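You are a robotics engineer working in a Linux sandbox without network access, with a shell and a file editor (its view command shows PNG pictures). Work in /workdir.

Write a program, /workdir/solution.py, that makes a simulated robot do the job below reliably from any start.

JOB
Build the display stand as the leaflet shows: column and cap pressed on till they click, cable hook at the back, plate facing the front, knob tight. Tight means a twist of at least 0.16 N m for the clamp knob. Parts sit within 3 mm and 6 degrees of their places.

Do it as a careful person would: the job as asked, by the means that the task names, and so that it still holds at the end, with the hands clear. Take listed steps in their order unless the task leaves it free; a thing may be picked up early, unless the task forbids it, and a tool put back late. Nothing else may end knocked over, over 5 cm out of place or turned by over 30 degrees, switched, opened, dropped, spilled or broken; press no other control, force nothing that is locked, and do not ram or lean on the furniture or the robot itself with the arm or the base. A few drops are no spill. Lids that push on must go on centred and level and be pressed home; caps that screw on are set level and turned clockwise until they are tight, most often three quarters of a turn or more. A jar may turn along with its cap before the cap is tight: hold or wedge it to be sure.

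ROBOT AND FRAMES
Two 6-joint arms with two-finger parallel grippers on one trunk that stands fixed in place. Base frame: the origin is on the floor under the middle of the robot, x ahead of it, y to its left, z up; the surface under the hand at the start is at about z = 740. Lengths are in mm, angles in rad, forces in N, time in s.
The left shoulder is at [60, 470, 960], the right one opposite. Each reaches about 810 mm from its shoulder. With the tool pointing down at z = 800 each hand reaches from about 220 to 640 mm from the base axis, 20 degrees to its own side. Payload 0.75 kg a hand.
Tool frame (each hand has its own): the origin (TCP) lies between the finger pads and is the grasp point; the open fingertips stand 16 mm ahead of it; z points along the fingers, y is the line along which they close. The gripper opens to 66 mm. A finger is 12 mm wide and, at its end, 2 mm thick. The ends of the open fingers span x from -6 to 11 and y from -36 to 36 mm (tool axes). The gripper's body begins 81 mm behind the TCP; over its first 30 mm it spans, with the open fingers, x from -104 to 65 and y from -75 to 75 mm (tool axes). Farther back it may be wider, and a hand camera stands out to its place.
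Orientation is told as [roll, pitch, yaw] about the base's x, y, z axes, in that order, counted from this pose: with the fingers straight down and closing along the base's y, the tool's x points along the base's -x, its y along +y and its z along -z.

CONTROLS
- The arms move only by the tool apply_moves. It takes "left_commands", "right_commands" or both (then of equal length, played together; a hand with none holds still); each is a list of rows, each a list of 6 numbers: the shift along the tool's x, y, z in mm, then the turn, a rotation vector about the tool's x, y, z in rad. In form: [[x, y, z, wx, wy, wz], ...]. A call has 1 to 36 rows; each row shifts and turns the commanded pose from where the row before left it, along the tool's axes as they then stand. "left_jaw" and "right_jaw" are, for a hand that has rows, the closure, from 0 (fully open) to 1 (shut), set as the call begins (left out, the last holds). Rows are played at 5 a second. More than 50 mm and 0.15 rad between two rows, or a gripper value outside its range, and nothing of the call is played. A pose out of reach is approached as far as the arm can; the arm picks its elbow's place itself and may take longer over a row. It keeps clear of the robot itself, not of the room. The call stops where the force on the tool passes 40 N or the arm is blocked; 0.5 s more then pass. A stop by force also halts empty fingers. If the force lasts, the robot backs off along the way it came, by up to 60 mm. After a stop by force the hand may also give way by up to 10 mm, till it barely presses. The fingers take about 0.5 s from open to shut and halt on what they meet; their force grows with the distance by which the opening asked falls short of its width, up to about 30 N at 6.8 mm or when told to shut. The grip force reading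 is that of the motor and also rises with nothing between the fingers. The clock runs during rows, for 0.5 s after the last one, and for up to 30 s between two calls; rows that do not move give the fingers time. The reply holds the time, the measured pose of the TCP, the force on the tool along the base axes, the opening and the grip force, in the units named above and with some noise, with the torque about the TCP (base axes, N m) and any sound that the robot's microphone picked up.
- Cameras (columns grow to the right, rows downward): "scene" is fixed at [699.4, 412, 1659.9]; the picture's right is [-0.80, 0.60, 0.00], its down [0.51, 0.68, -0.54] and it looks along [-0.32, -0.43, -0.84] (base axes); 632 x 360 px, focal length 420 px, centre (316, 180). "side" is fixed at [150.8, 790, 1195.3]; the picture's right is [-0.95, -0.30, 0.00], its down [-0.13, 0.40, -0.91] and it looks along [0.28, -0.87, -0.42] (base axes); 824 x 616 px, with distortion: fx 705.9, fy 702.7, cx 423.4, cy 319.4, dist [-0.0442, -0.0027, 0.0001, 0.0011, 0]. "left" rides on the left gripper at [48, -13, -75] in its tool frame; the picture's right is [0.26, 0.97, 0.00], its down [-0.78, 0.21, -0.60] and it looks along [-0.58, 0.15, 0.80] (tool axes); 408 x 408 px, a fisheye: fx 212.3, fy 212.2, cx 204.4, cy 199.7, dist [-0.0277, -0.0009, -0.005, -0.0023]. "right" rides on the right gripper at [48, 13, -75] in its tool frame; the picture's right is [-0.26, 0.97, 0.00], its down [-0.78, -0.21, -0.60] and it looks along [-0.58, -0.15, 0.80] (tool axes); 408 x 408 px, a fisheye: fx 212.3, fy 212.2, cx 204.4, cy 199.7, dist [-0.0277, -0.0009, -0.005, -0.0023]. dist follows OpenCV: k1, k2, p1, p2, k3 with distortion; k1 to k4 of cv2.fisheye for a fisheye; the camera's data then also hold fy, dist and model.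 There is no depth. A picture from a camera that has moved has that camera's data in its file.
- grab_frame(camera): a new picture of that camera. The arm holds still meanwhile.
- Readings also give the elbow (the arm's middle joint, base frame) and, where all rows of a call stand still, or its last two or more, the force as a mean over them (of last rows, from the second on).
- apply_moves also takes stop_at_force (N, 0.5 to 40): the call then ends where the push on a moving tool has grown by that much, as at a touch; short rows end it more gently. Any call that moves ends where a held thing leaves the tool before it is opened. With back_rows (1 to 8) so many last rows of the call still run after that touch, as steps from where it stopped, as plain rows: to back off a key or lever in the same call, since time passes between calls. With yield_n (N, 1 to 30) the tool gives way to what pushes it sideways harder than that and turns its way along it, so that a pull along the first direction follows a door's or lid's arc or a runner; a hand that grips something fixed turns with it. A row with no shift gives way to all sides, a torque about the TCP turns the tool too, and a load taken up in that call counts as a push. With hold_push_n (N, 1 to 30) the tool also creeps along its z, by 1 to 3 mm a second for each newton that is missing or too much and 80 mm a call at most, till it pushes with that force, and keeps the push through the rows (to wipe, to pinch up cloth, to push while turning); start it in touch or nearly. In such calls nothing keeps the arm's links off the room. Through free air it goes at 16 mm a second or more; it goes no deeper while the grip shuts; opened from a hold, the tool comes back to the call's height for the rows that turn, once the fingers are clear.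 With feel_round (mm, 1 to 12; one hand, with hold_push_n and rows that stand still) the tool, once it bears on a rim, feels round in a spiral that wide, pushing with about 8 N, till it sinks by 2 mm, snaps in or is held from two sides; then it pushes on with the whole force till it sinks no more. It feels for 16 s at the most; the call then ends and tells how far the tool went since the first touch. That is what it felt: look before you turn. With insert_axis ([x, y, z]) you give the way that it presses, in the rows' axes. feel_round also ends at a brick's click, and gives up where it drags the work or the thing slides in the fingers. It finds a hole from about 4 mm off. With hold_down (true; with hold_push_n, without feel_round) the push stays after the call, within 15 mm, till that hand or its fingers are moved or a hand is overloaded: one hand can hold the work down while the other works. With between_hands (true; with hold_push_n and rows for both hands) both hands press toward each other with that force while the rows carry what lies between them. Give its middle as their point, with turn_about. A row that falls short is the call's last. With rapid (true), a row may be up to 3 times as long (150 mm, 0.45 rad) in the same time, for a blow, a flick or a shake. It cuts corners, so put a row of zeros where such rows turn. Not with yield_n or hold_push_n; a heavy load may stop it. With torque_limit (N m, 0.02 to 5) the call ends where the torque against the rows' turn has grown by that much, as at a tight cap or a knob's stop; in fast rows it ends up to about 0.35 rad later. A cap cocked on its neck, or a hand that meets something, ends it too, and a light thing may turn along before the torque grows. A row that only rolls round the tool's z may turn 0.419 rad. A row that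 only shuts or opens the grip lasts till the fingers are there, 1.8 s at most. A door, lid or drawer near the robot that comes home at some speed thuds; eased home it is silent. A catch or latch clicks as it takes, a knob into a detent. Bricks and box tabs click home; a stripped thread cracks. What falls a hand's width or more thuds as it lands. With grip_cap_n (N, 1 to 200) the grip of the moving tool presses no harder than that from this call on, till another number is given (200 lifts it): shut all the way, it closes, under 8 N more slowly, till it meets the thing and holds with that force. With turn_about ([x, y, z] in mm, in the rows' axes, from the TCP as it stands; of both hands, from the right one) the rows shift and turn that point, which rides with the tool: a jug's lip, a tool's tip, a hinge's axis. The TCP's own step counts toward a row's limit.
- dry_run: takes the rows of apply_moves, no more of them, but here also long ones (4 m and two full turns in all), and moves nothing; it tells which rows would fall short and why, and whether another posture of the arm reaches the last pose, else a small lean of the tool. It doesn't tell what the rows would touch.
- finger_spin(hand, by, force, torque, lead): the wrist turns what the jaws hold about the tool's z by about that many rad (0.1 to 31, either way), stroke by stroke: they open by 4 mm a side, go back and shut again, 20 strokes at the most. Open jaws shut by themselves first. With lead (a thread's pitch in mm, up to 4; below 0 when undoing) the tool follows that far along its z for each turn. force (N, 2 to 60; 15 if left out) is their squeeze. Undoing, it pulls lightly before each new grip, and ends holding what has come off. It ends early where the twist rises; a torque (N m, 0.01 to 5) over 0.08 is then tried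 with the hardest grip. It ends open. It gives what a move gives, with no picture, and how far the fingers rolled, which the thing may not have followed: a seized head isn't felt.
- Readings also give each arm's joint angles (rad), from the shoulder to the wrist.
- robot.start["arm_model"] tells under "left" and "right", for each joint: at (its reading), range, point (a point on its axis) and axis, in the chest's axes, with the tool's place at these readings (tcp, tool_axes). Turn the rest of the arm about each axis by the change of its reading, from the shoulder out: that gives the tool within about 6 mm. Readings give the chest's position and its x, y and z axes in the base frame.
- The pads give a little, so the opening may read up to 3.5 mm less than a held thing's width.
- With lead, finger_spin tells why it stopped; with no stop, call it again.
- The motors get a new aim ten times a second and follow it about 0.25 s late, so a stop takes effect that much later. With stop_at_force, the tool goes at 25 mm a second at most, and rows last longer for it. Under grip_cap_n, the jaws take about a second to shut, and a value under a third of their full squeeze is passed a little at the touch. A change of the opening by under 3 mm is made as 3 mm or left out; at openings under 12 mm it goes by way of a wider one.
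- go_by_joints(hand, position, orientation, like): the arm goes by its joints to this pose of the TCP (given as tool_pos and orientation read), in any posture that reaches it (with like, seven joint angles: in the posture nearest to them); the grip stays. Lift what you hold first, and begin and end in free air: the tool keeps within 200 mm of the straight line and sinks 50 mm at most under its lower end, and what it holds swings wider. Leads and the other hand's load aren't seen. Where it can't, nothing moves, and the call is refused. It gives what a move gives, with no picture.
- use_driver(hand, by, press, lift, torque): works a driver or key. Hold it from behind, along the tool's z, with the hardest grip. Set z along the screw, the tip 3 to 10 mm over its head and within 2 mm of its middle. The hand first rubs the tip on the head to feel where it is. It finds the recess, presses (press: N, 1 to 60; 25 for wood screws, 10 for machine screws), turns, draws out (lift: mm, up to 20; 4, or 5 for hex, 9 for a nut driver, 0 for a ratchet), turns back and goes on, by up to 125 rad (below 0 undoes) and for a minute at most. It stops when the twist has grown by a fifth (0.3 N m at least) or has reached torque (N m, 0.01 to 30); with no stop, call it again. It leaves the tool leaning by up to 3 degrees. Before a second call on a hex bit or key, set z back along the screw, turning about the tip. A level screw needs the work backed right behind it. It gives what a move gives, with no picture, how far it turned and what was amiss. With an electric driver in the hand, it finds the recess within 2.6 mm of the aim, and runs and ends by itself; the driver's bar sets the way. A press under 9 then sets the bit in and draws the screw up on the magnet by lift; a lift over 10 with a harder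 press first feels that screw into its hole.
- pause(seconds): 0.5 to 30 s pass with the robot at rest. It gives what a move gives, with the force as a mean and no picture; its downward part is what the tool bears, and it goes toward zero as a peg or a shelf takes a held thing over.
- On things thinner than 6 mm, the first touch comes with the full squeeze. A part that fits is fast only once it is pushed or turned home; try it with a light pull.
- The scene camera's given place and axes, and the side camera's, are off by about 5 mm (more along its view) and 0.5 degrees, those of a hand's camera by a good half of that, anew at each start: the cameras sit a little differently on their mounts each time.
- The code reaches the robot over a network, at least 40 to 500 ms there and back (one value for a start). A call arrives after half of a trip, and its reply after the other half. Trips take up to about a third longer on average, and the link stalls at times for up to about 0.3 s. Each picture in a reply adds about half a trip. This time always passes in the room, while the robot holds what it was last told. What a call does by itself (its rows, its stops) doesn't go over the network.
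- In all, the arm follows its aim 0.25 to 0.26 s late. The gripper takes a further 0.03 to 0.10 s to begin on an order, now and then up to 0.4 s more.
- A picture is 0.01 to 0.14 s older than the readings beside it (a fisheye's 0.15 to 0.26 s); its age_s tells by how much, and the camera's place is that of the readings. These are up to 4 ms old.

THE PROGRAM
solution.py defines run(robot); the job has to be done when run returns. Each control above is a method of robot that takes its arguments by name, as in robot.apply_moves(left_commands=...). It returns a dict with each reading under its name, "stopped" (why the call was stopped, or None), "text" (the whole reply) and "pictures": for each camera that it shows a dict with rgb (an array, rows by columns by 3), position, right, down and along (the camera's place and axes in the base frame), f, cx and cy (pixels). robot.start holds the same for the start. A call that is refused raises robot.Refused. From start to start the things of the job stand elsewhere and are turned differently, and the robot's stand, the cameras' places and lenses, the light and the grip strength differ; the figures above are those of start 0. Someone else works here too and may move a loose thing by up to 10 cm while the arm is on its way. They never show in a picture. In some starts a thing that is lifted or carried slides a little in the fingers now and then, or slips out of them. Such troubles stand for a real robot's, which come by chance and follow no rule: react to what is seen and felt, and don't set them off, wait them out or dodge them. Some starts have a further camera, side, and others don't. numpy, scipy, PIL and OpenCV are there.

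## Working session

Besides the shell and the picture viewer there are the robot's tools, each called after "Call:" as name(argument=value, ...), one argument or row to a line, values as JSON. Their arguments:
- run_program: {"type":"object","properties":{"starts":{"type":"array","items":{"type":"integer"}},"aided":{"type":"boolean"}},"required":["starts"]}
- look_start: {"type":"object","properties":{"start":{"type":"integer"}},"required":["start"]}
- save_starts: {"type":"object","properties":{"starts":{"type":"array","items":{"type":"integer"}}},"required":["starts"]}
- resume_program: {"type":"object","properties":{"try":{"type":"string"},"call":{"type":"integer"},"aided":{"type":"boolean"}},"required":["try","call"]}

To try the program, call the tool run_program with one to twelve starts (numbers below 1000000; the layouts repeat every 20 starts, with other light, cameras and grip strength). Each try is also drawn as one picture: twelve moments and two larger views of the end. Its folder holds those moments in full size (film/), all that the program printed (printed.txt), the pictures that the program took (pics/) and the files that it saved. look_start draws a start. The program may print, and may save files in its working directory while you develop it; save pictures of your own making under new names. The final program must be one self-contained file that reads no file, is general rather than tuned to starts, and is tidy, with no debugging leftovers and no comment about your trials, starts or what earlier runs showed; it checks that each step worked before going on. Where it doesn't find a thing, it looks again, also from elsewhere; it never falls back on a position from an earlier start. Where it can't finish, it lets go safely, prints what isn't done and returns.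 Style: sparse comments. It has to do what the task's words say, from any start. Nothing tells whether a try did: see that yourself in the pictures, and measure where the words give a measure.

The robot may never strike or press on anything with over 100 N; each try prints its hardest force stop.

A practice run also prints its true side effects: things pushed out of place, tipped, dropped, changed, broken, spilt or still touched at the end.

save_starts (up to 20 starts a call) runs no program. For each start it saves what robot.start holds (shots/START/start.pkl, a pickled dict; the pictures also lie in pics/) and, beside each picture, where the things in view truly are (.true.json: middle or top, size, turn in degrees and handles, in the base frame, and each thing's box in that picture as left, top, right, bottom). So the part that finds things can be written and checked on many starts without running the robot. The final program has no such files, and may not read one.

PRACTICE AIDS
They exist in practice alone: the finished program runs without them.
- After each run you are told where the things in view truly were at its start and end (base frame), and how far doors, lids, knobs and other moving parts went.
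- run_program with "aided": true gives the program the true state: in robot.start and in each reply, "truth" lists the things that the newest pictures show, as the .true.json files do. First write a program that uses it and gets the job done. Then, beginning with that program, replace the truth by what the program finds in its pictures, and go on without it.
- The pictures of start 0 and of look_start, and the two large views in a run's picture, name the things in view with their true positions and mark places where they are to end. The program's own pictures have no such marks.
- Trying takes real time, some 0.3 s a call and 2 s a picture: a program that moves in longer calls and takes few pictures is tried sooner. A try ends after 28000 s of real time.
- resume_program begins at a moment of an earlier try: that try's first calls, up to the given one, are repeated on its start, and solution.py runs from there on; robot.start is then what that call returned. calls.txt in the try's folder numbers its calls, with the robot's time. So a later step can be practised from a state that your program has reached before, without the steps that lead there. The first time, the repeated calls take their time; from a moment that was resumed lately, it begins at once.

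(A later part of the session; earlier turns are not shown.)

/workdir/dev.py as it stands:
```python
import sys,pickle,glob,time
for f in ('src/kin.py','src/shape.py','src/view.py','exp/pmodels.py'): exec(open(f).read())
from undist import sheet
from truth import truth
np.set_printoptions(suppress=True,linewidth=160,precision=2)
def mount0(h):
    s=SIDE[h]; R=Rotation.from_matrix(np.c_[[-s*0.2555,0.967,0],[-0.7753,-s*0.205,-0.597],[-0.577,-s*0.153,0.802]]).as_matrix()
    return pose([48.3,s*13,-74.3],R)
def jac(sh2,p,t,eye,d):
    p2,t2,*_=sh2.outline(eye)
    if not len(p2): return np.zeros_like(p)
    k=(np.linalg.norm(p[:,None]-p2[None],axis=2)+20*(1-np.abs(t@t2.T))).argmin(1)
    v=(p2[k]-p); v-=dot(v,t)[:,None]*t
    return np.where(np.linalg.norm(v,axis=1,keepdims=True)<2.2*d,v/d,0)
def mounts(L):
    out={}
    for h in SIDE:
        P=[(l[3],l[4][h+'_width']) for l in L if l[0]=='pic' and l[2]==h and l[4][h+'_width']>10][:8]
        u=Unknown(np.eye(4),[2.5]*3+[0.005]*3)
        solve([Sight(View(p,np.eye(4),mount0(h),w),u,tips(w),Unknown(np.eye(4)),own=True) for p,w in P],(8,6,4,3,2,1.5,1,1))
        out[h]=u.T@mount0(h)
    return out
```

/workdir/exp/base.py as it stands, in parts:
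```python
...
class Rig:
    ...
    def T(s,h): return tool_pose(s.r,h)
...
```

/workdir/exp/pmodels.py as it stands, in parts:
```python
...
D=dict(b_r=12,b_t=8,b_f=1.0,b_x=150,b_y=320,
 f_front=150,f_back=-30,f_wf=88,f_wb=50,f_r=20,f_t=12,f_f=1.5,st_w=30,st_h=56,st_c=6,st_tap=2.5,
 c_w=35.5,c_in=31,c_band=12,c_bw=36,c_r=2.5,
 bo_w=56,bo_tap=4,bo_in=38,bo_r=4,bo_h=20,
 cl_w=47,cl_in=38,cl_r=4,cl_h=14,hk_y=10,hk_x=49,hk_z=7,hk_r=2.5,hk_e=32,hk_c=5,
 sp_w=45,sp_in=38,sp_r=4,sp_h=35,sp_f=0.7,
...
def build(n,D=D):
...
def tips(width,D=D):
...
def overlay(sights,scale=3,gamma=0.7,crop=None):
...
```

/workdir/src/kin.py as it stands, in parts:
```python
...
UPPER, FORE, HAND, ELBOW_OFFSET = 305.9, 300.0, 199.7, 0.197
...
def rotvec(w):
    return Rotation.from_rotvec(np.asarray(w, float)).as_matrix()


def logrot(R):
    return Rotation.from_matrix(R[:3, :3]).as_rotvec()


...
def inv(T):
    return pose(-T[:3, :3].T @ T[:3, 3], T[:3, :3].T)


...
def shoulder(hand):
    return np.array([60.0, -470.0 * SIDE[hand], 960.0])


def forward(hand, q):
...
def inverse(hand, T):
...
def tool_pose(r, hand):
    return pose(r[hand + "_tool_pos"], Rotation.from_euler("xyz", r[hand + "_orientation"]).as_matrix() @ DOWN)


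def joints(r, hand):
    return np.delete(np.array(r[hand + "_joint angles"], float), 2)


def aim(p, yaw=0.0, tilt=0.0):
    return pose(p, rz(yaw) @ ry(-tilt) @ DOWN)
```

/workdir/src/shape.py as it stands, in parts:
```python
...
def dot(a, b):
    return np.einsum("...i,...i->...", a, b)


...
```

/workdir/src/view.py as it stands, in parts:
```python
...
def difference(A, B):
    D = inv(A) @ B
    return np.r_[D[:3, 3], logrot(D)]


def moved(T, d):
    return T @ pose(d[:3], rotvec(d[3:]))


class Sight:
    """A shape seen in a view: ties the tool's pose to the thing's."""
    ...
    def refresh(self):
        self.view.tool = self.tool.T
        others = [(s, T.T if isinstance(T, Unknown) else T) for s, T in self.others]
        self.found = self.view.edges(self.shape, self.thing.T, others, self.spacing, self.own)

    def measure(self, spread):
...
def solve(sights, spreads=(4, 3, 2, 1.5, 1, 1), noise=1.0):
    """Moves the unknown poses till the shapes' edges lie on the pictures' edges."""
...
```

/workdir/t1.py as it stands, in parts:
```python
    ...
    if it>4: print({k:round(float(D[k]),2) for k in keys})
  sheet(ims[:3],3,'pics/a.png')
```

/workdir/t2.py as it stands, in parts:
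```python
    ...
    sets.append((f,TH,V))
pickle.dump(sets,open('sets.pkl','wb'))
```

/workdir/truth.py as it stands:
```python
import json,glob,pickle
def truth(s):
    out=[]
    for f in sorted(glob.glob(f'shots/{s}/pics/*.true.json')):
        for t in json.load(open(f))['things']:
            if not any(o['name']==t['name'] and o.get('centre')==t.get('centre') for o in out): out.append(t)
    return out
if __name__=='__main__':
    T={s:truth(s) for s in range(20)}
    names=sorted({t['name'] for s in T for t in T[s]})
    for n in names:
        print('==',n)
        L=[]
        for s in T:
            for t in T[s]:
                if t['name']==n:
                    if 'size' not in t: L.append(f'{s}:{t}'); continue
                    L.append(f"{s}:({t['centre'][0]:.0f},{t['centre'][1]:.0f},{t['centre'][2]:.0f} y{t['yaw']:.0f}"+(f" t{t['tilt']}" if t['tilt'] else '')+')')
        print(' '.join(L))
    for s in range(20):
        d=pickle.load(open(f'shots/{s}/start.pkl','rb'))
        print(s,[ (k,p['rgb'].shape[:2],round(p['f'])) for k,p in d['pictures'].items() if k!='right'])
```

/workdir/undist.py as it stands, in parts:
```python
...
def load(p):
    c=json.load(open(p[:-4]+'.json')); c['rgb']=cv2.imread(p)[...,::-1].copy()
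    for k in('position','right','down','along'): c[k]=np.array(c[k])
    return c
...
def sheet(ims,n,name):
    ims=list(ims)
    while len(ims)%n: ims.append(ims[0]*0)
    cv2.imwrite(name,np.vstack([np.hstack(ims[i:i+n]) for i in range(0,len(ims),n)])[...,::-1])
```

```bash
cd /workdir; cat > t3.py <<'EOF'
exec(open('dev.py').read())
sets=pickle.load(open('sets.pkl','rb'))
KEYS={'board':'b_r b_x b_y','foot':'f_front f_back f_wf f_wb f_r f_t f_f st_w st_c st_tap','column':'c_w c_in c_band c_bw c_r','boot':'bo_w bo_tap bo_in bo_r bo_h','clip':'cl_w cl_in cl_r hk_y hk_x hk_z hk_r hk_c',
'spacer':'sp_w sp_in sp_r sp_f','arm':'a_w a_in a_r a_h a_bw a_x a_sr a_top a_bh','washer':'w_r w_in w_h','knob':'k_r k_in k_h k_b','cap':'cp_w cp_r cp_z cp_pw cp_tap','plate':'p_r p_in p_h p_nw p_nz0 p_nz1 p_x0 p_x1 p_s p_zc p_cr'}
KEYS={n:k.split() for n,k in KEYS.items()}; keys=sum(KEYS.values(),[])
sets=[(f,TH,[x for i,x in enumerate(V) if x[-1]>0.4 and not(x[5]=='steps' and i%4) and not (x[5]=='fingers' and i%4!=0)]) for f,TH,V in sets]
for spread in eval(sys.argv[1]):
    SH={n:build(n) for n in KEYS}; SH2={k:build(n,{**D,k:D[k]+0.3}) for n in KEYS for k in KEYS[n]}
    nk=len(keys); H=np.eye(nk)*1.0; b=np.zeros(nk); back=[]
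    for f,TH,V in sets:
        U=[t for _,t in TH]+[x[2] for x in V]; N=6*len(U)
        A=np.zeros((N+nk,N+nk)); c=np.zeros(N+nk)
        for i,u in enumerate(U):
            k=slice(6*i,6*i+6); sg=u.sigma.copy()
            if i<len(TH) and TH[i][0] in('foot','arm','clip','plate'): sg[:2]=6
            A[k,k]+=np.diag(sg**-2.); c[k]-=difference(u.prior,u.T)/sg**2
        for j,(h,v,u,*_) in enumerate(V):
            for i,(n,t) in enumerate(TH):
                s=Sight(v,u,SH[n],t,[(SH[m],q.T) for m,q in TH if q is not t and m!='board']); s.refresh()
                if len(s.found[0])<5: continue
                o,w,Jt,Jb=s.measure(spread); eye=(inv(t.T)@v.camera)[:3,3]
                dist=np.linalg.norm(eye-SH[n].centre)
                Jk=np.array([dot(Jb[:,:3],jac(SH2[k],s.found[0],s.found[1],eye,0.3)) if dist<330 or n in('board','foot','column') else 0*o for k in KEYS[n]]).T
                idx=np.r_[np.arange(6)+6*(len(TH)+j),np.arange(6)+6*i,[N+keys.index(k) for k in KEYS[n]]]
                J=np.c_[Jt,Jb,Jk]; w=w/spread**2
                A[np.ix_(idx,idx)]+=J.T@(J*w[:,None]); c[idx]+=J.T@(w*o)
        Ai=np.linalg.inv(A[:N,:N]); K=A[N:,:N]@Ai; H+=A[N:,N:]-K@A[:N,N:]; b+=c[N:]-K@c[:N]; back.append((U,Ai,A[:N,N:],c[:N]))
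    d=np.linalg.solve(H,b)*1.0
    for k,x in zip(keys,d): D[k]=max(D[k]+float(np.clip(x*1.3,-3,3)),0.2) if D[k]>0 else D[k]+float(x)
    for U,Ai,B,c in back:
        e=Ai@(c-B@d)
        for i,u in enumerate(U): u.T=moved(u.T,e[6*i:6*i+6]*1.2)
sd=np.sqrt(np.diag(np.linalg.inv(H)))
print(' '.join(f'{k}={D[k]:.2f}'+(f'({x:+.2f})' if abs(x)>0.05 else '')+('?' if s>0.2 else '') for k,x,s in zip(keys,d,sd)))
json.dump({k:D[k] for k in keys},open('D.json','w')); pickle.dump(sets,open('sets2.pkl','wb'))
SH={n:build(n) for n in KEYS}
f,TH,V=sets[0]; ims=[]
for j in eval(sys.argv[2]):
    h,v,u,*_=V[j]
    S=[Sight(v,u,SH[n],t,[(SH[m],q.T) for m,q in TH if q is not t and m!='board']) for n,t in TH]
    im=overlay(S,3); ims.append(im[100:650,330:930] if j<31 else im[0:1100:2,0:1200:2])
sheet(ims,3,'pics/a.png')
EOF
time python3 t3.py "[3,3,2,2,1.5,1.5,1,1]" "[2,5,9,14,16,20,28,29,34]"
```

```text
b_r=13.36? b_x=150.43 b_y=320.85 f_front=145.26 f_back=-35.04 f_wf=78.31? f_wb=49.35? f_r=25.71? f_t=14.53 f_f=6.23? st_w=28.60 st_c=7.75? st_tap=1.75 c_w=36.09(+0.08) c_in=29.24 c_band=11.81 c_bw=35.84(+0.07) c_r=4.34(+0.15)? bo_w=56.62 bo_tap=4.99 bo_in=37.57 bo_r=4.88? bo_h=19.57 cl_w=47.10 cl_in=38.06 cl_r=4.69 hk_y=12.03 hk_x=47.40 hk_z=6.95 hk_r=2.84 hk_c=5.60(+0.07) sp_w=44.82 sp_in=37.32 sp_r=4.26? sp_f=0.55 a_w=48.96 a_in=37.42 a_r=4.75? a_h=34.25 a_bw=25.95 a_x=70.11 a_sr=3.39 a_top=78.78? a_bh=34.32 w_r=12.77 w_in=4.22 w_h=5.19(+0.08) k_r=15.54 k_in=3.87 k_h=16.87 k_b=5.12? cp_w=37.05 cp_r=3.69? cp_z=6.01? cp_pw=26.42(-0.17)? cp_tap=2.57 p_r=12.80 p_in=3.84 p_h=26.29(+0.07) p_nw=13.82 p_nz0=0.63? p_nz1=26.24 p_x0=45.00(-0.05) p_x1=48.17 p_s=92.26 p_zc=13.43 p_cr=9.14?
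real	4m45.502s
user	6m31.485s
sys	0m4.627s
```

View /workdir/pics/a.png

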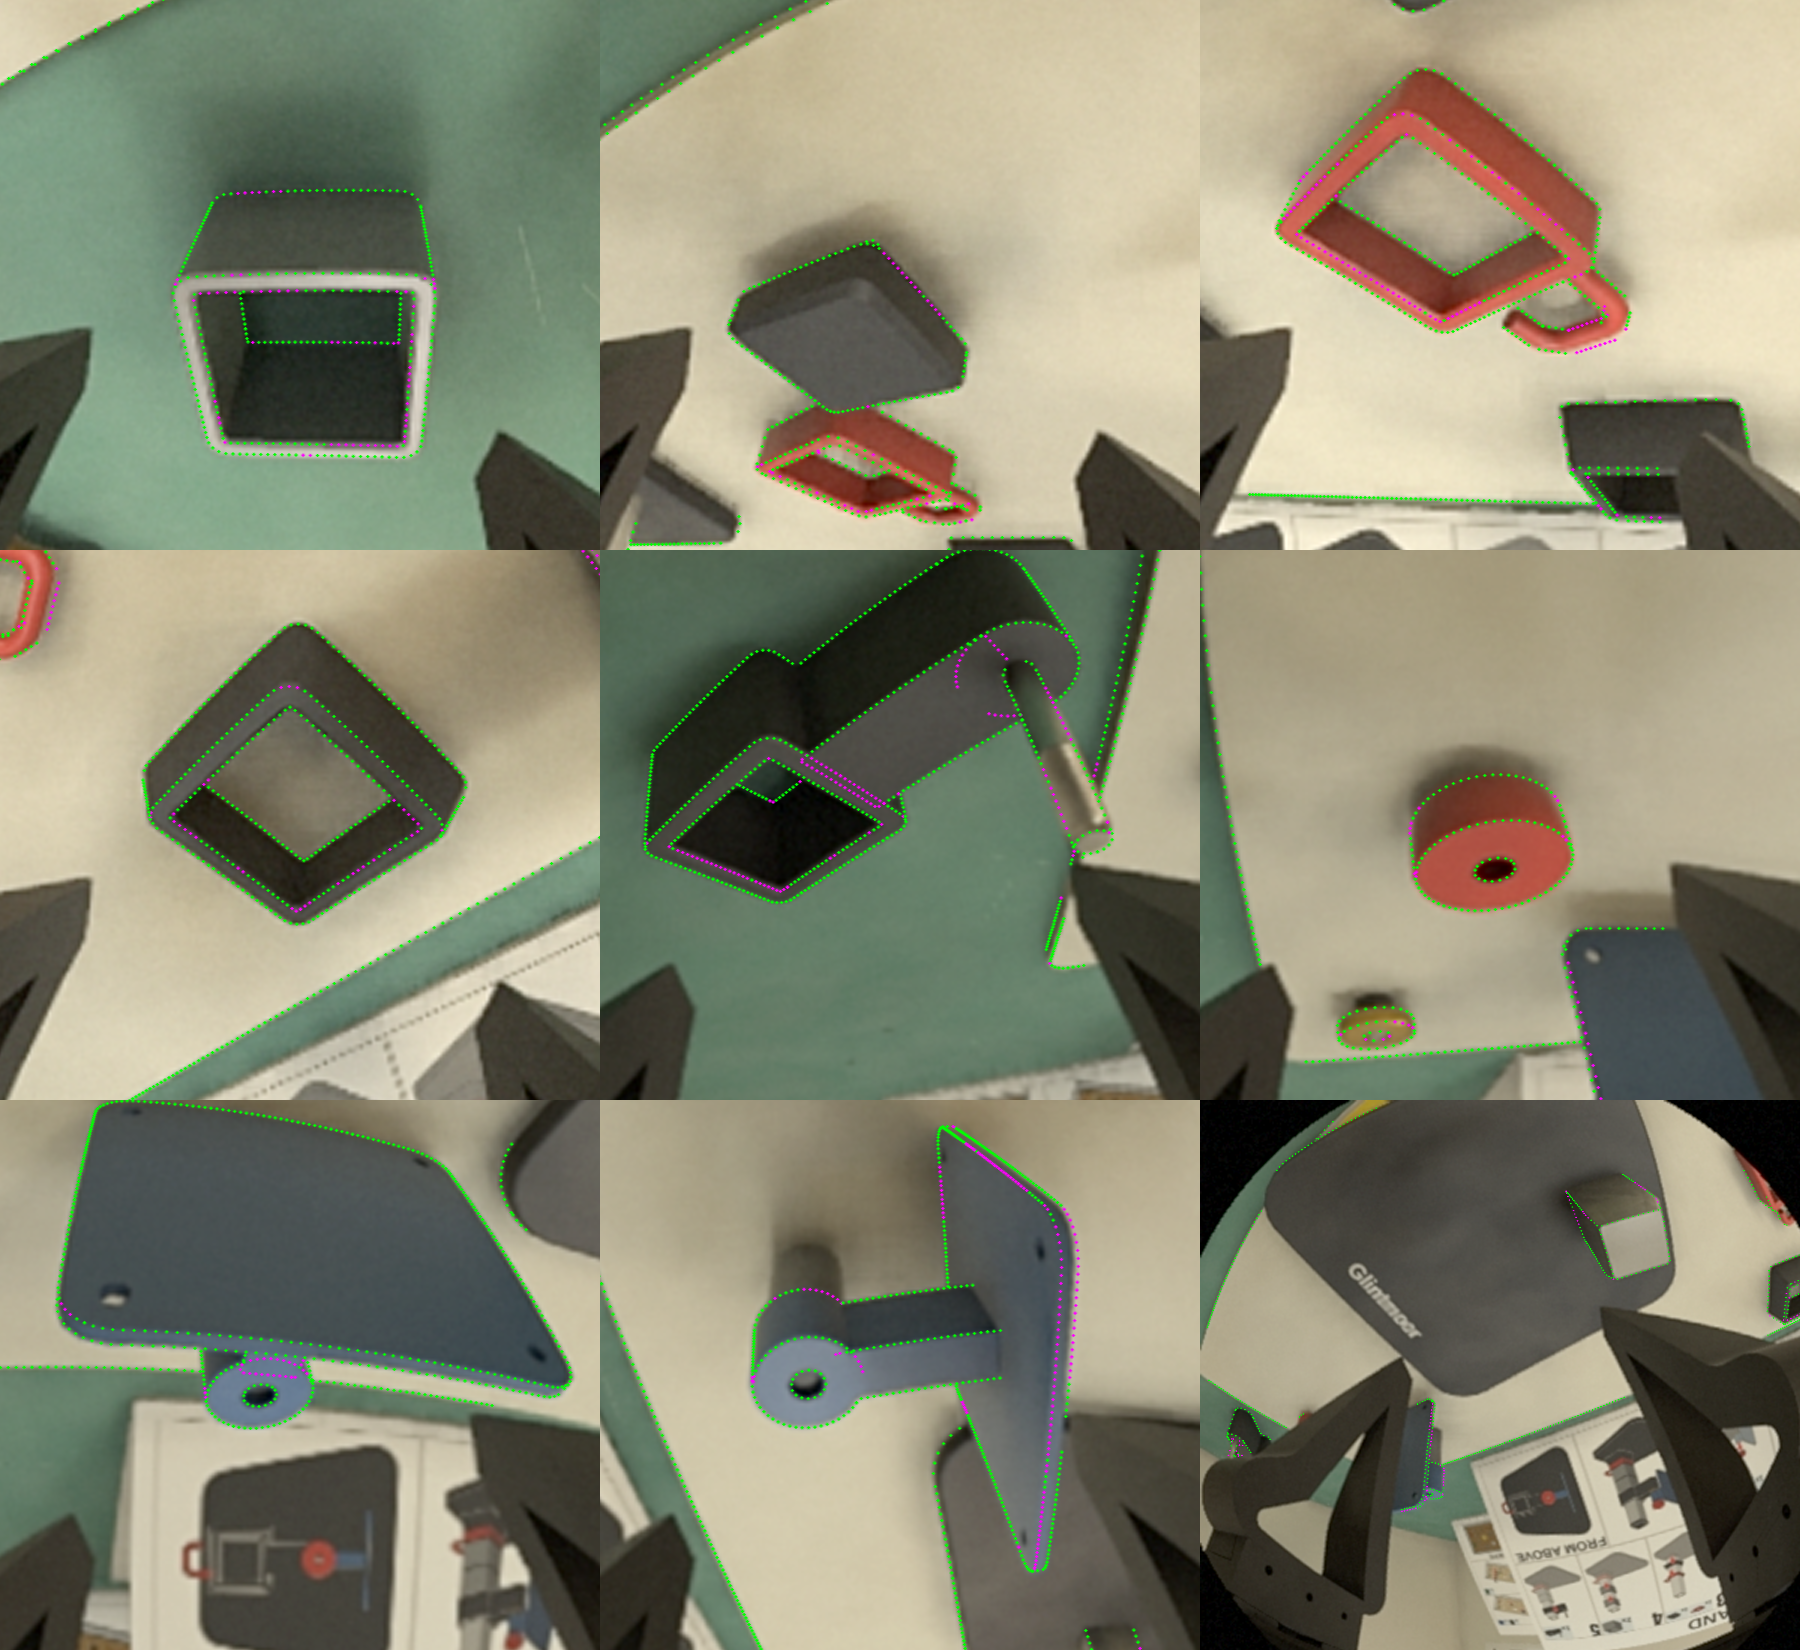

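```bash
cd /workdir
cat > t4.py <<'EOF'
exec(open('dev.py').read())
sets=pickle.load(open('sets2.pkl','rb'))
for f,TH,V in sets[:3]:
    print(f)
    for h,v,u,T0,r,tag,sc in V:
        q=joints(r,h); qt=inverse(h,u.T); qr=inverse(h,T0)
        print(h[0],tag[:7].ljust(7),q,'dp',(u.T[:3,3]-T0[:3,3]).round(1),'dr',np.degrees(logrot(u.T[:3,:3]@T0[:3,:3].T)).round(1),'dq',np.degrees(qt-qr).round(2) if qt is not None and qr is not None else '')
    if f.endswith('4_start0'): break
EOF
python3 t4.py | sed 's/  */ /g'
```

```text
runs/003_start0
l height [ 0.32 0.37 1.99 0. 0.79 -0.01] dp [1.5 0.9 1.9] dr [-1.5 0.1 3.8] dq [-0.96 -0.26 -0.02 2.04 -0.06 1.4 ]
l height [ 0.3 0.22 2.54 3.03 0.23 -3.03] dp [-0.2 8.9 1.5] dr [-1.2 0.8 4.2] dq [-1.03 -0.71 0.36 2.61 -0.75 0.89]
l height [ 0.51 0.34 2.06 -0.46 0.73 1.74] dp [-1.4 3.1 0.2] dr [-1.6 -0.1 3.6] dq [-0.91 -0.44 0.4 1.66 -0.36 1.61]
l height [ 0.14 0.33 2.07 0.46 0.72 -1.72] dp [3.2 1.5 3.4] dr [-1.6 0.4 3.9] dq [-1.01 -0.3 0.06 2.24 0.06 1.37]
l column [ 0.81 0.51 1.71 -0.01 0.92 0.01] dp [0.6 0.2 1. ] dr [-1.6 1. 3.5] dq [-0.89 -0.33 0.38 2.28 -0.53 1.21]
l column [ 0.81 0.31 2.33 3.04 0.1 -3.04] dp [3.5 7.3 0.3] dr [-1. 1.7 3.8] dq [-1.1 -0.4 0.37 -1.09 -0.41 4.36]
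l column [ 0.98 0.48 1.81 -0.41 0.82 1.64] dp [-0.3 2.9 -0.3] dr [-1.6 0.9 3.5] dq [-0.81 -0.4 0.46 1.85 -0.44 1.71]
l column [ 0.66 0.46 1.82 0.41 0.81 -1.64] dp [ 2.1 -0.8 2.6] dr [-1.3 1.2 3.7] dq [-0.73 -0.27 0.28 2.24 -0.31 1.48]
l cable c [ 0.76 0.74 1.28 -0. 1.1 0. ] dp [ 0.9 -0.3 0.6] dr [-1.8 1. 3.2] dq [-0.82 -0.25 0.37 2.27 -0.64 1.34]
l cable c [ 0.76 0.46 2. -0.02 0.05 0.02] dp [4.9 5. 2. ] dr [-2. 1.2 3.6] dq [-0.89 -0.3 0.3 4.42 -0.5 -0.89]
l cable c [ 0.89 0.69 1.42 -0.36 0.98 1.53] dp [ 0.3 2.7 -0.9] dr [-1.9 0.9 3.2] dq [-0.85 -0.37 0.57 1.89 -0.68 1.6 ]
l cable c [ 0.69 0.57 1.62 0.26 0.69 -0.76] dp [2.9 0.8 3.2] dr [-1.9 1.2 3.5] dq [-0.82 -0.38 0.33 2.43 -0.45 1.23]
l column [0.62 1.05 0.67 0. 1.41 0. ] dp [1.6 0.2 1.2] dr [-2.2 1. 2.5] dq [-0.92 -0.3 0.4 2.44 -0.58 1.16]
l column [ 0.73 0.94 0.91 -0.3 1.22 1.41] dp [ 1.5 2.3 -0.9] dr [-2.1 0.9 2.6] dq [-0.95 -0.14 0.11 2.16 -0.36 1.19]
l column [ 0.56 0.76 1.24 0.21 0.87 -0.69] dp [3. 1.7 3. ] dr [-2.4 1.3 3. ] dq [-0.97 -0.24 0.21 2.68 -0.3 0.88]
r stand a [ 0.1 0.18 2.11 0.01 0.86 -0.01] dp [ 0.7 -2.5 0.1] dr [0.1 1.1 1.3] dq [-0.53 0.65 -0.98 0.21 1.45 -2. ]
r stand a [ 0.09 -0.04 2.66 3.04 0.08 -3.04] dp [5.9 0.1 1.6] dr [-0.5 -1. 1.3] dq [-0.43 0.55 -0.58 -4.98 1.02 3.21]
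r stand a [-0.1 0.15 2.16 0.42 0.8 -1.7 ] dp [-1.6 1.4 0.2] dr [0.4 1. 1.6] dq [-0.03 0.53 -0.79 -0.13 1.81 -1.09]
r stand a [ 0.3 0.14 2.18 -0.42 0.8 1.7 ] dp [ 0.5 -5.8 0.3] dr [-1.2 1.3 0.9] dq [-0.61 0.47 -0.65 -0.37 1.36 -1.77]
r clamp k [ 0.41 0.45 1.82 0. 0.85 -0.01] dp [ 0.3 -4.5 -0.5] dr [-0.9 1.1 1.3] dq [-0.38 0.5 -0.79 -0.57 1.62 -1.27]
r clamp k [ 0.39 0.27 2.41 3.06 0.15 -3.07] dp [ 5.5 -0.7 2.1] dr [-0.3 -1.2 1.4] dq [-0.74 0.17 -0.46 -3.6 0.7 1.4 ]
r clamp k [ 0.24 0.43 1.91 0.43 0.78 -1.67] dp [-2. -1.5 -0. ] dr [-0.2 1.1 1.6] dq [-0.2 0.39 -0.74 -0.59 1.85 -0.88]
r clamp k [ 0.57 0.4 1.93 -0.42 0.77 1.67] dp [ 2. -7.3 0.1] dr [-1.6 0.8 1. ] dq [-0.63 0.33 -0.46 -0.63 1.32 -1.65]
r swivel [ 0.3 0.68 1.38 0. 1.06 -0.01] dp [ 0.7 -3. -0.2] dr [-0.8 1.1 1.3] dq [-0.16 0.81 -1.49 -0.53 2.01 -1.19]
r swivel [ 0.29 0.42 2.07 -0.01 0.03 0.02] dp [ 0.2 -2.3 -2.2] dr [-0.9 1.1 1.2] dq [ -0.5 0.33 -0.75 10.56 1.76 -12.25]
r swivel [ 0.16 0.64 1.5 0.36 0.95 -1.54] dp [-0.6 -0.7 -0.4] dr [-0.2 1.2 1.6] dq [-0.1 0.83 -1.57 -0.51 2.34 -0.74]
r swivel [ 0.43 0.61 1.52 -0.36 0.94 1.55] dp [ 1.5 -5.6 0.5] dr [-1.5 1.1 0.8] dq [-0.35 0.56 -1.07 -0.53 1.78 -1.53]
r mountin [ 0.49 0.64 1.22 0. 1.26 -0. ] dp [ 2.2 -3.6 -0.7] dr [-1.1 1.3 1.1] dq [-0.32 1.31 -2.21 -0.41 2.55 -1.35]
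r mountin [ 0.48 0.29 1.98 0.01 0.25 -0.01] dp [ 0.7 -3.3 -3.1] dr [-1.5 0.8 1.1] dq [-0.42 0.49 -0.73 0.37 1.66 -2.14]
r mountin [ 0.35 0.58 1.37 0.33 1.13 -1.47] dp [-0.4 -2.3 -1.2] dr [-0.6 1.2 1.6] dq [-0.2 0.97 -1.56 -0.42 2.3 -0.99]
r mountin [ 0.62 0.57 1.39 -0.33 1.13 1.46] dp [ 2.2 -6. -0.4] dr [-1.6 0.9 0.9] dq [-0.42 0.61 -0.9 -0.59 1.55 -1.64]
r display [0.87 0.75 1.15 0. 1.23 0. ] dp [ 2.6 -5.8 -2.1] dr [-1.7 0.6 1.2] dq [-0.37 0.82 -1.11 -0.69 1.93 -1.31]
r display [ 0.87 0.42 1.94 -0.01 0.16 0. ] dp [ 1.6 -5.3 -3.9] dr [-1.9 0. 1.2] dq [-0.54 0.28 -0.25 0.11 1.4 -2.19]
r display [ 0.74 0.68 1.31 0.33 1.09 -1.47] dp [-0.3 -5. -2.2] dr [-1.2 0.6 1.6] dq [-0.26 0.54 -0.72 -0.68 1.83 -1.06]
r display [ 0.99 0.66 1.33 -0.33 1.07 1.47] dp [ 4.2 -7.6 -1.9] dr [-2.2 0.1 0.9] dq [-0.48 0.5 -0.4 -0.88 1.47 -1.51]
r steps [0.82 0.56 1.34 0.01 1.23 0.01] dp [ 2.1 -4.8 -1.8] dr [-1.7 0.6 1.2] dq [-0.28 0.83 -1.07 -0.74 1.89 -1.19]
r steps [0.82 0.55 1.33 0.01 1.24 0.01] dp [ 2. -5. -1.8] dr [-1.7 0.6 1.1] dq [-0.29 0.79 -1.01 -0.72 1.84 -1.21]
r steps [0.82 0.56 1.33 0.01 1.23 0.02] dp [ 2.1 -4.8 -2. ] dr [-1.7 0.6 1.1] dq [-0.28 0.83 -1.06 -0.72 1.87 -1.19]
runs/004_start0
l fingers [ 0.82 0.62 1.35 -0.16 1.47 -0.42] dp [-1.6 -0.4 -1.1] dr [-1.6 0.8 3. ] dq [-0.82 -0.31 0.49 2.25 -0.62 1.4 ]
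l survey [0.48 0.05 1.72 0.14 1.61 0.47] dp [ 0.2 -1.7 2.1] dr [-1.9 0.6 2.6] dq [-1.1 -0.36 0.19 2.22 -0.34 1.04]
l survey [0.47 0.42 1.2 0.14 1.79 0.48] dp [ 0.3 -0.3 1.8] dr [-1.9 0.5 2.3] dq [-1.01 -0.48 0.56 2.23 -0.65 1.09]
l survey [0.84 0.81 0.55 0.01 2.1 0.06] dp [-0.1 0.2 0.8] dr [-1.5 1.1 1.6] dq [-0.81 -0.81 1.33 2.27 -0.99 1.33]
l survey [ 0.86 0.27 1.45 -0.02 1.13 0.06] dp [-0.5 -0.3 1.7] dr [-2.1 1.6 2.4] dq [-0.74 -0.43 0.41 2.21 -0.56 1.33]
l survey [ 0.86 0.45 1.12 -0. 1.56 -1.14] dp [-1.8 -1.5 1. ] dr [-1.7 1.4 2.2] dq [-0.6 -0.39 0.46 2.15 -0.52 1.63]
l survey [0.79 0.35 1.31 0. 1.49 1.27] dp [-0.5 -0.1 1.5] dr [-1.7 1.2 2.3] dq [-0.86 -0.37 0.31 2.08 -0.31 1.29]
l survey [ 0.47 -0.24 2.02 0.01 1.25 -0.01] dp [-0.1 -2.1 2.2] dr [-2.4 0.8 2.6] dq [-1.14 -0.21 -0.16 2.4 -0.03 1. ]
r fingers [ 0.83 0.63 1.34 -0.16 1.47 -0.43] dp [ 2.1 -5.7 0.2] dr [-1.6 0.9 1. ] dq [-0.34 0.65 -0.78 -0.79 1.73 -1.4 ]
r survey [0.47 0.05 1.73 0.15 1.61 0.46] dp [ 1.8 -3.8 -0. ] dr [-0.8 1. 1.3] dq [-0.33 0.94 -0.99 -0.67 1.56 -1.36]
r survey [0.47 0.42 1.2 0.14 1.78 0.48] dp [ 2.1 -3.1 0.7] dr [-0.8 1. 1.3] dq [-0.19 1.21 -1.85 -0.61 2.11 -1.24]
r survey [0.84 0.84 0.48 0.01 2.13 0.07] dp [ 2.6 -2.4 -0.4] dr [-1.5 0.8 0.9] dq [-0.11 4.01 -7.31 -0.89 4.96 -1.36]
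r survey [ 0.86 0.27 1.46 -0.02 1.12 0.07] dp [ 2.2 -4.1 -2.8] dr [-1.9 0.3 1.1] dq [-0.27 0.75 -0.83 -0.61 1.68 -1.39]
r survey [ 0.86 0.45 1.11 0. 1.57 -1.13] dp [ 0.7 -4.1 -1.4] dr [-1.7 0.6 1.2] dq [-0.09 0.78 -0.99 -0.69 1.91 -1.28]
r survey [0.79 0.35 1.31 0. 1.49 1.27] dp [ 2.7 -4.4 -1.2] dr [-1.7 0.5 1.2] dq [-0.24 0.92 -1.17 -0.88 1.82 -1.37]
r survey [ 0.47 -0.24 2.02 0.02 1.25 -0.02] dp [ 1. -2.8 -0.9] dr [-1.2 1. 1.2] dq [-0.22 0.88 -0.78 -0.54 1.32 -1.26]
l hand [ 0.6 0.13 1.69 0.9 0.95 -1.37] dp [3.2 1.2 7.5] dr [-1.8 2.1 2.6] dq [-0.67 -0.57 0.27 1.99 -0.39 1.89]
l hand [ 0.6 0.13 1.69 0.9 0.95 -1.37] dp [3.3 1.3 7.8] dr [-1.9 2.1 2.6] dq [-0.69 -0.58 0.24 2.01 -0.35 1.85]
```

```bash
cd /workdir; cat > t4.py <<'EOF'
exec(open('dev.py').read())
from scipy.optimize import least_squares
sets=pickle.load(open('sets2.pkl','rb'))
data={}
for f,TH,V in sets:
    for h,v,u,T0,r,tag,sc in V:
        if tag=='hand': continue
        data.setdefault((f.split('start')[1],h),[]).append((joints(r,h),T0,u.T,tag))
def model(h,q,T0,x):
    F=forward(h,q); w=F[:3,3]-F[:3,2]*HAND-shoulder(h)
    rad=np.hypot(*w[:2]); e=UPPER*np.sin(q[1]+ELBOW_OFFSET); az=w[:2]/rad; tz=F[:2,2]@az
    dq=x[:6].copy(); dq[1]+=x[18]*(rad-450)/300; dq[2]+=x[19]*(rad-e-250)/300; dq[4]+=x[20]*tz
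    return pose(x[12:15]*100,None)@pose([400,0,750])@pose(R=rotvec(x[15:18]))@pose([-400,0,-750])@T0@inv(F)@forward(h,q+dq)@pose(x[6:9]*100,rotvec(x[9:12]))
for name,idx in (('dq',range(6)),('dq+toolrot',[*range(6),9,10]),('dq+tool',range(12)),('dq+base',[*range(6),*range(12,18)]),('dq+sag',[*range(6),18,19,20]),('dq+tool+base',range(18)),('all',range(21))):
    idx=list(idx); out=[]; 
    for (s,h),d in data.items():
        def res(y):
            x=np.zeros(21); x[idx]=y
            return np.concatenate([difference(model(h,q,T0,x),T)/[.5,.5,.5,.003,.003,.003] for q,T0,T,_ in d]+[y/0.04])
        r=least_squares(res,np.zeros(len(idx)),loss='soft_l1'); e=r.fun[:-len(idx)].reshape(-1,6)
        out.append(np.r_[np.sqrt((e[:,:3]**2).sum(1).mean())*.5,np.degrees(np.sqrt((e[:,3:]**2).sum(1).mean())*.003)])
        if name=='all': print(s,h,np.degrees(r.x[:6]).round(1),(r.x[6:9]*100).round(1),np.degrees(r.x[9:12]).round(1),(r.x[12:15]*100).round(1),np.degrees(r.x[15:]).round(1))
    print(name,np.array(out).T)
EOF
python3 t4.py | sed 's/  */ /g'
```

```text
dq [[1.23 2.1 1.07 1.29 2.25 2.13 1.38 5.47 0.89 2.56]
 [0.2 0.37 0.16 0.13 0.37 0.12 0.25 1.19 0.24 0.21]]
dq+toolrot [[1.23 2.07 1.07 1.24 2.12 2.05 1.36 5.47 0.89 2.47]
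 [0.16 0.36 0.13 0.14 0.4 0.13 0.19 1.18 0.22 0.24]]
dq+tool [[1.07 1.68 0.65 0.71 1.92 1.96 0.85 5.43 0.68 2.13]
 [0.16 0.3 0.11 0.12 0.37 0.14 0.18 1.17 0.21 0.22]]
dq+base [[0.94 1.04 0.74 0.92 1.11 0.82 0.95 4.9 0.57 1.16]
 [0.19 0.18 0.14 0.14 0.3 0.12 0.19 1.14 0.23 0.2 ]]
dq+sag [[1.08 2.11 0.99 1.03 1.66 1.76 1.16 5.46 0.85 1.54]
 [0.2 0.35 0.16 0.2 0.45 0.19 0.27 1.17 0.25 0.44]]
dq+tool+base [[0.63 0.62 0.38 0.51 0.98 0.35 0.51 4.85 0.31 0.77]
 [0.15 0.14 0.09 0.1 0.27 0.08 0.12 1.15 0.2 0.18]]
0 left [-0.8 0. -0. 2.3 -0.3 0.7] [-1. -0. 0.] [ 0.1 -0.1 -0.7] [-1. 1.9 0.8] [ 0.1 -0.1 -0.1 0.1 -0.3 -0.2]
0 right [-0.6 0.6 0.3 -0.3 1.2 -0.5] [-1.3 0.3 -0.9] [-0.1 -0.1 -0.5] [2. 2.6 4. ] [ 0. -0.7 0.7 0. -0.3 -0.2]
4 left [-0.5 0.4 -0.2 0.5 0.9 1. ] [-0.9 0.4 -0.9] [ 0.2 -0.1 -1. ] [-0. 0.4 1.6] [ 0.2 -0.1 -0.3 -0.2 -0.1 -0. ]
4 right [-0.8 0. 0.5 1.3 0.5 -0.7] [-1.1 0.3 -1.3] [-0. -0. -0.7] [1.3 1.3 0.8] [ 0.1 -0.2 0.3 0. -1.4 -0. ]
7 left [-1.4 -0.9 0.9 2.4 1.8 -0.4] [-0.9 0. 0.8] [ 0.1 -0.1 0.4] [ 2.1 -2. -1. ] [ 0.1 0.5 -0.4 0.1 -1.6 0.1]
7 right [-0.3 0.1 0.2 2.1 -1.7 0.4] [-1.1 0.5 -0.3] [-0.1 -0. 0.4] [-2.2 -3.6 1.8] [ 0.2 -0.1 -0.2 0. -1. 0. ]
10 left [-0.5 0.2 -0.4 1.5 0.2 0.2] [-0.9 0.4 -2.2] [ 0.2 -0.2 -0.2] [-1.7 2.9 -0.6] [ 0.3 0.4 0.2 -0.1 -0.1 -0.1]
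10 right [-0.1 -0. 0.5 0.8 -0.9 -0.7] [-1.3 0.4 0.9] [-0.1 0. -0.7] [-0.8 -1.4 4.2] [ 0.2 0.2 0.2 -0. -0.3 0.1]
16 left [ 0.5 0.5 -0.8 -2.1 1.4 0.3] [-0.6 0.4 -0.8] [ 0.2 -0. -0.3] [ 0.2 -0.5 -0.4] [ 0.2 0.1 -0. -0.1 0. -0.1]
16 right [-0.6 0.1 -0.3 -0.2 2.6 0.2] [-1.2 0.8 -0. ] [-0.1 -0. 0.2] [ 2.7 3.3 -1.2] [-0. 0. 0.5 -0.1 -1.1 0. ]
all [[0.56 0.54 0.37 0.4 0.98 0.32 0.51 4.86 0.3 0.66]
 [0.15 0.15 0.08 0.11 0.26 0.08 0.11 1.14 0.2 0.2 ]]
```

```bash
cd /workdir
cat > exp/e3.py <<'EOF'
def run(robot):
    rng=np.random.default_rng(0); out=[]
    for h,G in (('right',aim([400,-140,900],0.6,0.2)),('left',aim([380,90,1010],-0.6,0.3))):
        C=tool_pose(robot.start,h)
        def play(Ts,tag,**kw):
            nonlocal C
            rows=[]
            for T in Ts: D=inv(C)@T; rows.append([float(x) for x in np.r_[D[:3,3],logrot(D)]]); C=T
            r=robot.apply_moves(**{h+'_commands':rows},**kw)
            out.append((h,tag,C.copy(),{k:v for k,v in r.items() if k!='pictures'})); return r
        qa,qb=inverse(h,C),inverse(h,G)
        play([forward(h,qa+(qb-qa)*i/12) for i in range(1,13)],'go')
        for k in range(3):
            r=robot.pause(seconds=2*k+1); out.append((h,'pause',C.copy(),{k:v for k,v in r.items() if k!='pictures'}))
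        for i in range(14):
            q=qb+rng.choice([-1,1],6)*0.03*(1 if i<8 else 0.4)
            play([forward(h,q)]*2,'out'); play([forward(h,qb)],'back')
        for i in range(6):
            s=rng.choice([-1,1],6)
            play([forward(h,qb+s*a) for a in (0.03,0.03,-0.022,-0.022,0.016,0.016,-0.012,-0.012,0.009,0.009,-0.006,-0.006,0.004,0.004,-0.002,-0.002,0)],'dither')
        for i in range(2):
            play([pose([0,0,-3*k])@G for k in range(1,8)],'down'); play([pose([0,0,-3*k])@G for k in range(6,-1,-1)],'up')
        for j in range(6):
            for sg in (1,-1):
                for k in range(1,7):
                    q=inverse(h,C); q[j]+=sg*0.004; play([forward(h,q)],f'j{j}')
        play([forward(h,qb+(qa-qb)*i/12) for i in range(1,13)],'home')
    pickle.dump(out,open('log.pkl','wb'))
EOF
cat src/kin.py exp/base.py exp/e3.py > solution.py
```

```text
(no output)
```

Call:
run_program(
  starts=[7],
)

```text
start 7: the program crashed; ended at 43 s after 33 calls; force stops 0; side effects: none; picture: runs/005_start7/film.png
truly, at the start (base frame, mm): display stand foot middle [495.0, -140.0, 776.0], turned -90.0 degrees; column boot middle [585.0, 30.0, 758.0], turned -90.0 degrees; cable clip middle [476.0, 51.0, 755.0], turned -166.0 degrees; height spacer middle [331.0, 172.0, 763.0], turned 121.0 degrees; height spacer middle [473.0, 207.0, 761.0], turned 9.0 degrees; stand arm middle [378.0, -379.0, 787.0], turned 103.0 degrees; swivel washer middle [585.0, -425.0, 758.0], turned -90.0 degrees; mounting plate middle [562.0, -330.0, 799.0], turned -90.0 degrees; stand column middle [590.0, 130.0, 848.0], turned -90.0 degrees; clamp knob middle [517.0, -413.0, 756.0], turned -179.0 degrees; column cap middle [402.0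, 14.0, 757.0], turned 25.0 degrees; cream parts board middle [495.0, -140.0, 774.0], turned -90.0 degrees
truly, at the end (base frame, mm): display stand foot middle [495.0, -140.0, 776.0], turned -90.0 degrees; column boot middle [585.0, 30.0, 758.0], turned -90.0 degrees; cable clip middle [476.0, 51.0, 755.0], turned -166.0 degrees; height spacer middle [331.0, 172.0, 763.0], turned 121.0 degrees; height spacer middle [473.0, 207.0, 761.0], turned 9.0 degrees; stand arm middle [378.0, -379.0, 787.0], turned 103.0 degrees; swivel washer middle [585.0, -425.0, 758.0], turned -90.0 degrees; mounting plate middle [562.0, -330.0, 799.0], turned -90.0 degrees; stand column middle [590.0, 130.0, 848.0], turned -90.0 degrees; clamp knob middle [517.0, -413.0, 756.0], turned -179.0 degrees; column cap middle [402.0, 14.0, 757.0], turned 25.0 degrees; cream parts board middle [495.0, -140.0, 774.0], turned -90.0 degrees; display stand leaflet middle [764.0, -149.0, 873.0], turned -88.0 degrees
Traceback (most recent call last):
  File "solution.py", line 136, in run
    play([forward(h,qb+s*a) for a in (0.03,0.03,-0.022,-0.022,0.016,0.016,-0.012,-0.012,0.009,0.009,-0.006,-0.006,0.004,0.004,-0.002,-0.002,0)],'dither')
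    ~~~~^^^^^^^^^^^^^^^^^^^^^^^^^^^^^^^^^^^^^^^^^^^^^^^^^^^^^^^^^^^^^^^^^^^^^^^^^^^^^^^^^^^^^^^^^^^^^^^^^^^^^^^^^^^^^^^^^^^^^^^^^^^^^^^^^^^^^^^^^^^^^^^^^
  File "solution.py", line 125, in play
    r=robot.apply_moves(**{h+'_commands':rows},**kw)
Refused: row 3 steps farther than a row can; nothing moved
```

```bash
cd /workdir; python3 - <<'EOF' | sed 's/  */ /g'
exec(open('dev.py').read())
O=pickle.load(open(glob.glob('runs/005*/log.pkl')[0],'rb'))
prev=None; last=None; line=[]
for h,tag,C,r in O:
    T=tool_pose(r,h); qc=inverse(h,C); e=(inverse(h,T)-qc)*1000
    if tag[0]=='j':
        line.append(int(round(e[int(tag[1])])))
        if len(line)==12: print(h[0],tag,line); line=[]
    elif tag!='out' and (h=='right' or tag!='back'): print(h[0],tag,np.sign((qc-prev).round(4)).astype(int) if tag=='back' else '',e.round(0).astype(int),(T[:3,3]-C[:3,3]).round(1),r[h+'_force'])
    prev=qc
EOF
```

```text
Traceback (most recent call last):
  File "<stdin>", line 2, in <module>
IndexError: list index out of range
```

```bash
cd /workdir; sed -i 's/(0.03,0.03,-0.022,-0.022,0.016,0.016,-0.012,-0.012,0.009,0.009,-0.006,-0.006,0.004,0.004,-0.002,-0.002,0)/(0.018,0.018,-0.014,-0.014,0.011,0.011,-0.009,-0.009,0.007,0.007,-0.005,-0.005,0.003,0.003,-0.002,-0.002,0)/' exp/e3.py; cat src/kin.py exp/base.py exp/e3.py > solution.py
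```

```text
(no output)
```

Call:
run_program(
  starts=[7],
)

```text
start 7: the program ran to its end; ended at 285 s after 230 calls; force stops 0; side effects: none; picture: runs/006_start7/film.png
truly, at the start (base frame, mm): display stand foot middle [495.0, -140.0, 776.0], turned -90.0 degrees; column boot middle [585.0, 30.0, 758.0], turned -90.0 degrees; cable clip middle [476.0, 51.0, 755.0], turned -166.0 degrees; height spacer middle [331.0, 172.0, 763.0], turned 121.0 degrees; height spacer middle [473.0, 207.0, 761.0], turned 9.0 degrees; stand arm middle [378.0, -379.0, 787.0], turned 103.0 degrees; swivel washer middle [585.0, -425.0, 758.0], turned -90.0 degrees; mounting plate middle [562.0, -330.0, 799.0], turned -90.0 degrees; stand column middle [590.0, 130.0, 848.0], turned -90.0 degrees; clamp knob middle [517.0, -413.0, 756.0], turned -179.0 degrees; column cap middle [402.0, 14.0, 757.0], turned 25.0 degrees; cream parts board middle [495.0, -140.0, 774.0], turned -90.0 degrees
truly, at the end (base frame, mm): display stand foot middle [495.0, -140.0, 776.0], turned -90.0 degrees; column boot middle [585.0, 30.0, 758.0], turned -90.0 degrees; cable clip middle [476.0, 51.0, 755.0], turned -166.0 degrees; height spacer middle [331.0, 172.0, 763.0], turned 121.0 degrees; height spacer middle [473.0, 207.0, 761.0], turned 9.0 degrees; stand arm middle [378.0, -379.0, 787.0], turned 103.0 degrees; swivel washer middle [585.0, -425.0, 758.0], turned -90.0 degrees; mounting plate middle [562.0, -330.0, 799.0], turned -90.0 degrees; stand column middle [590.0, 130.0, 848.0], turned -90.0 degrees; clamp knob middle [517.0, -413.0, 756.0], turned -179.0 degrees; column cap middle [402.0, 14.0, 757.0], turned 25.0 degrees; cream parts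 board middle [495.0, -140.0, 774.0], turned -90.0 degrees
```

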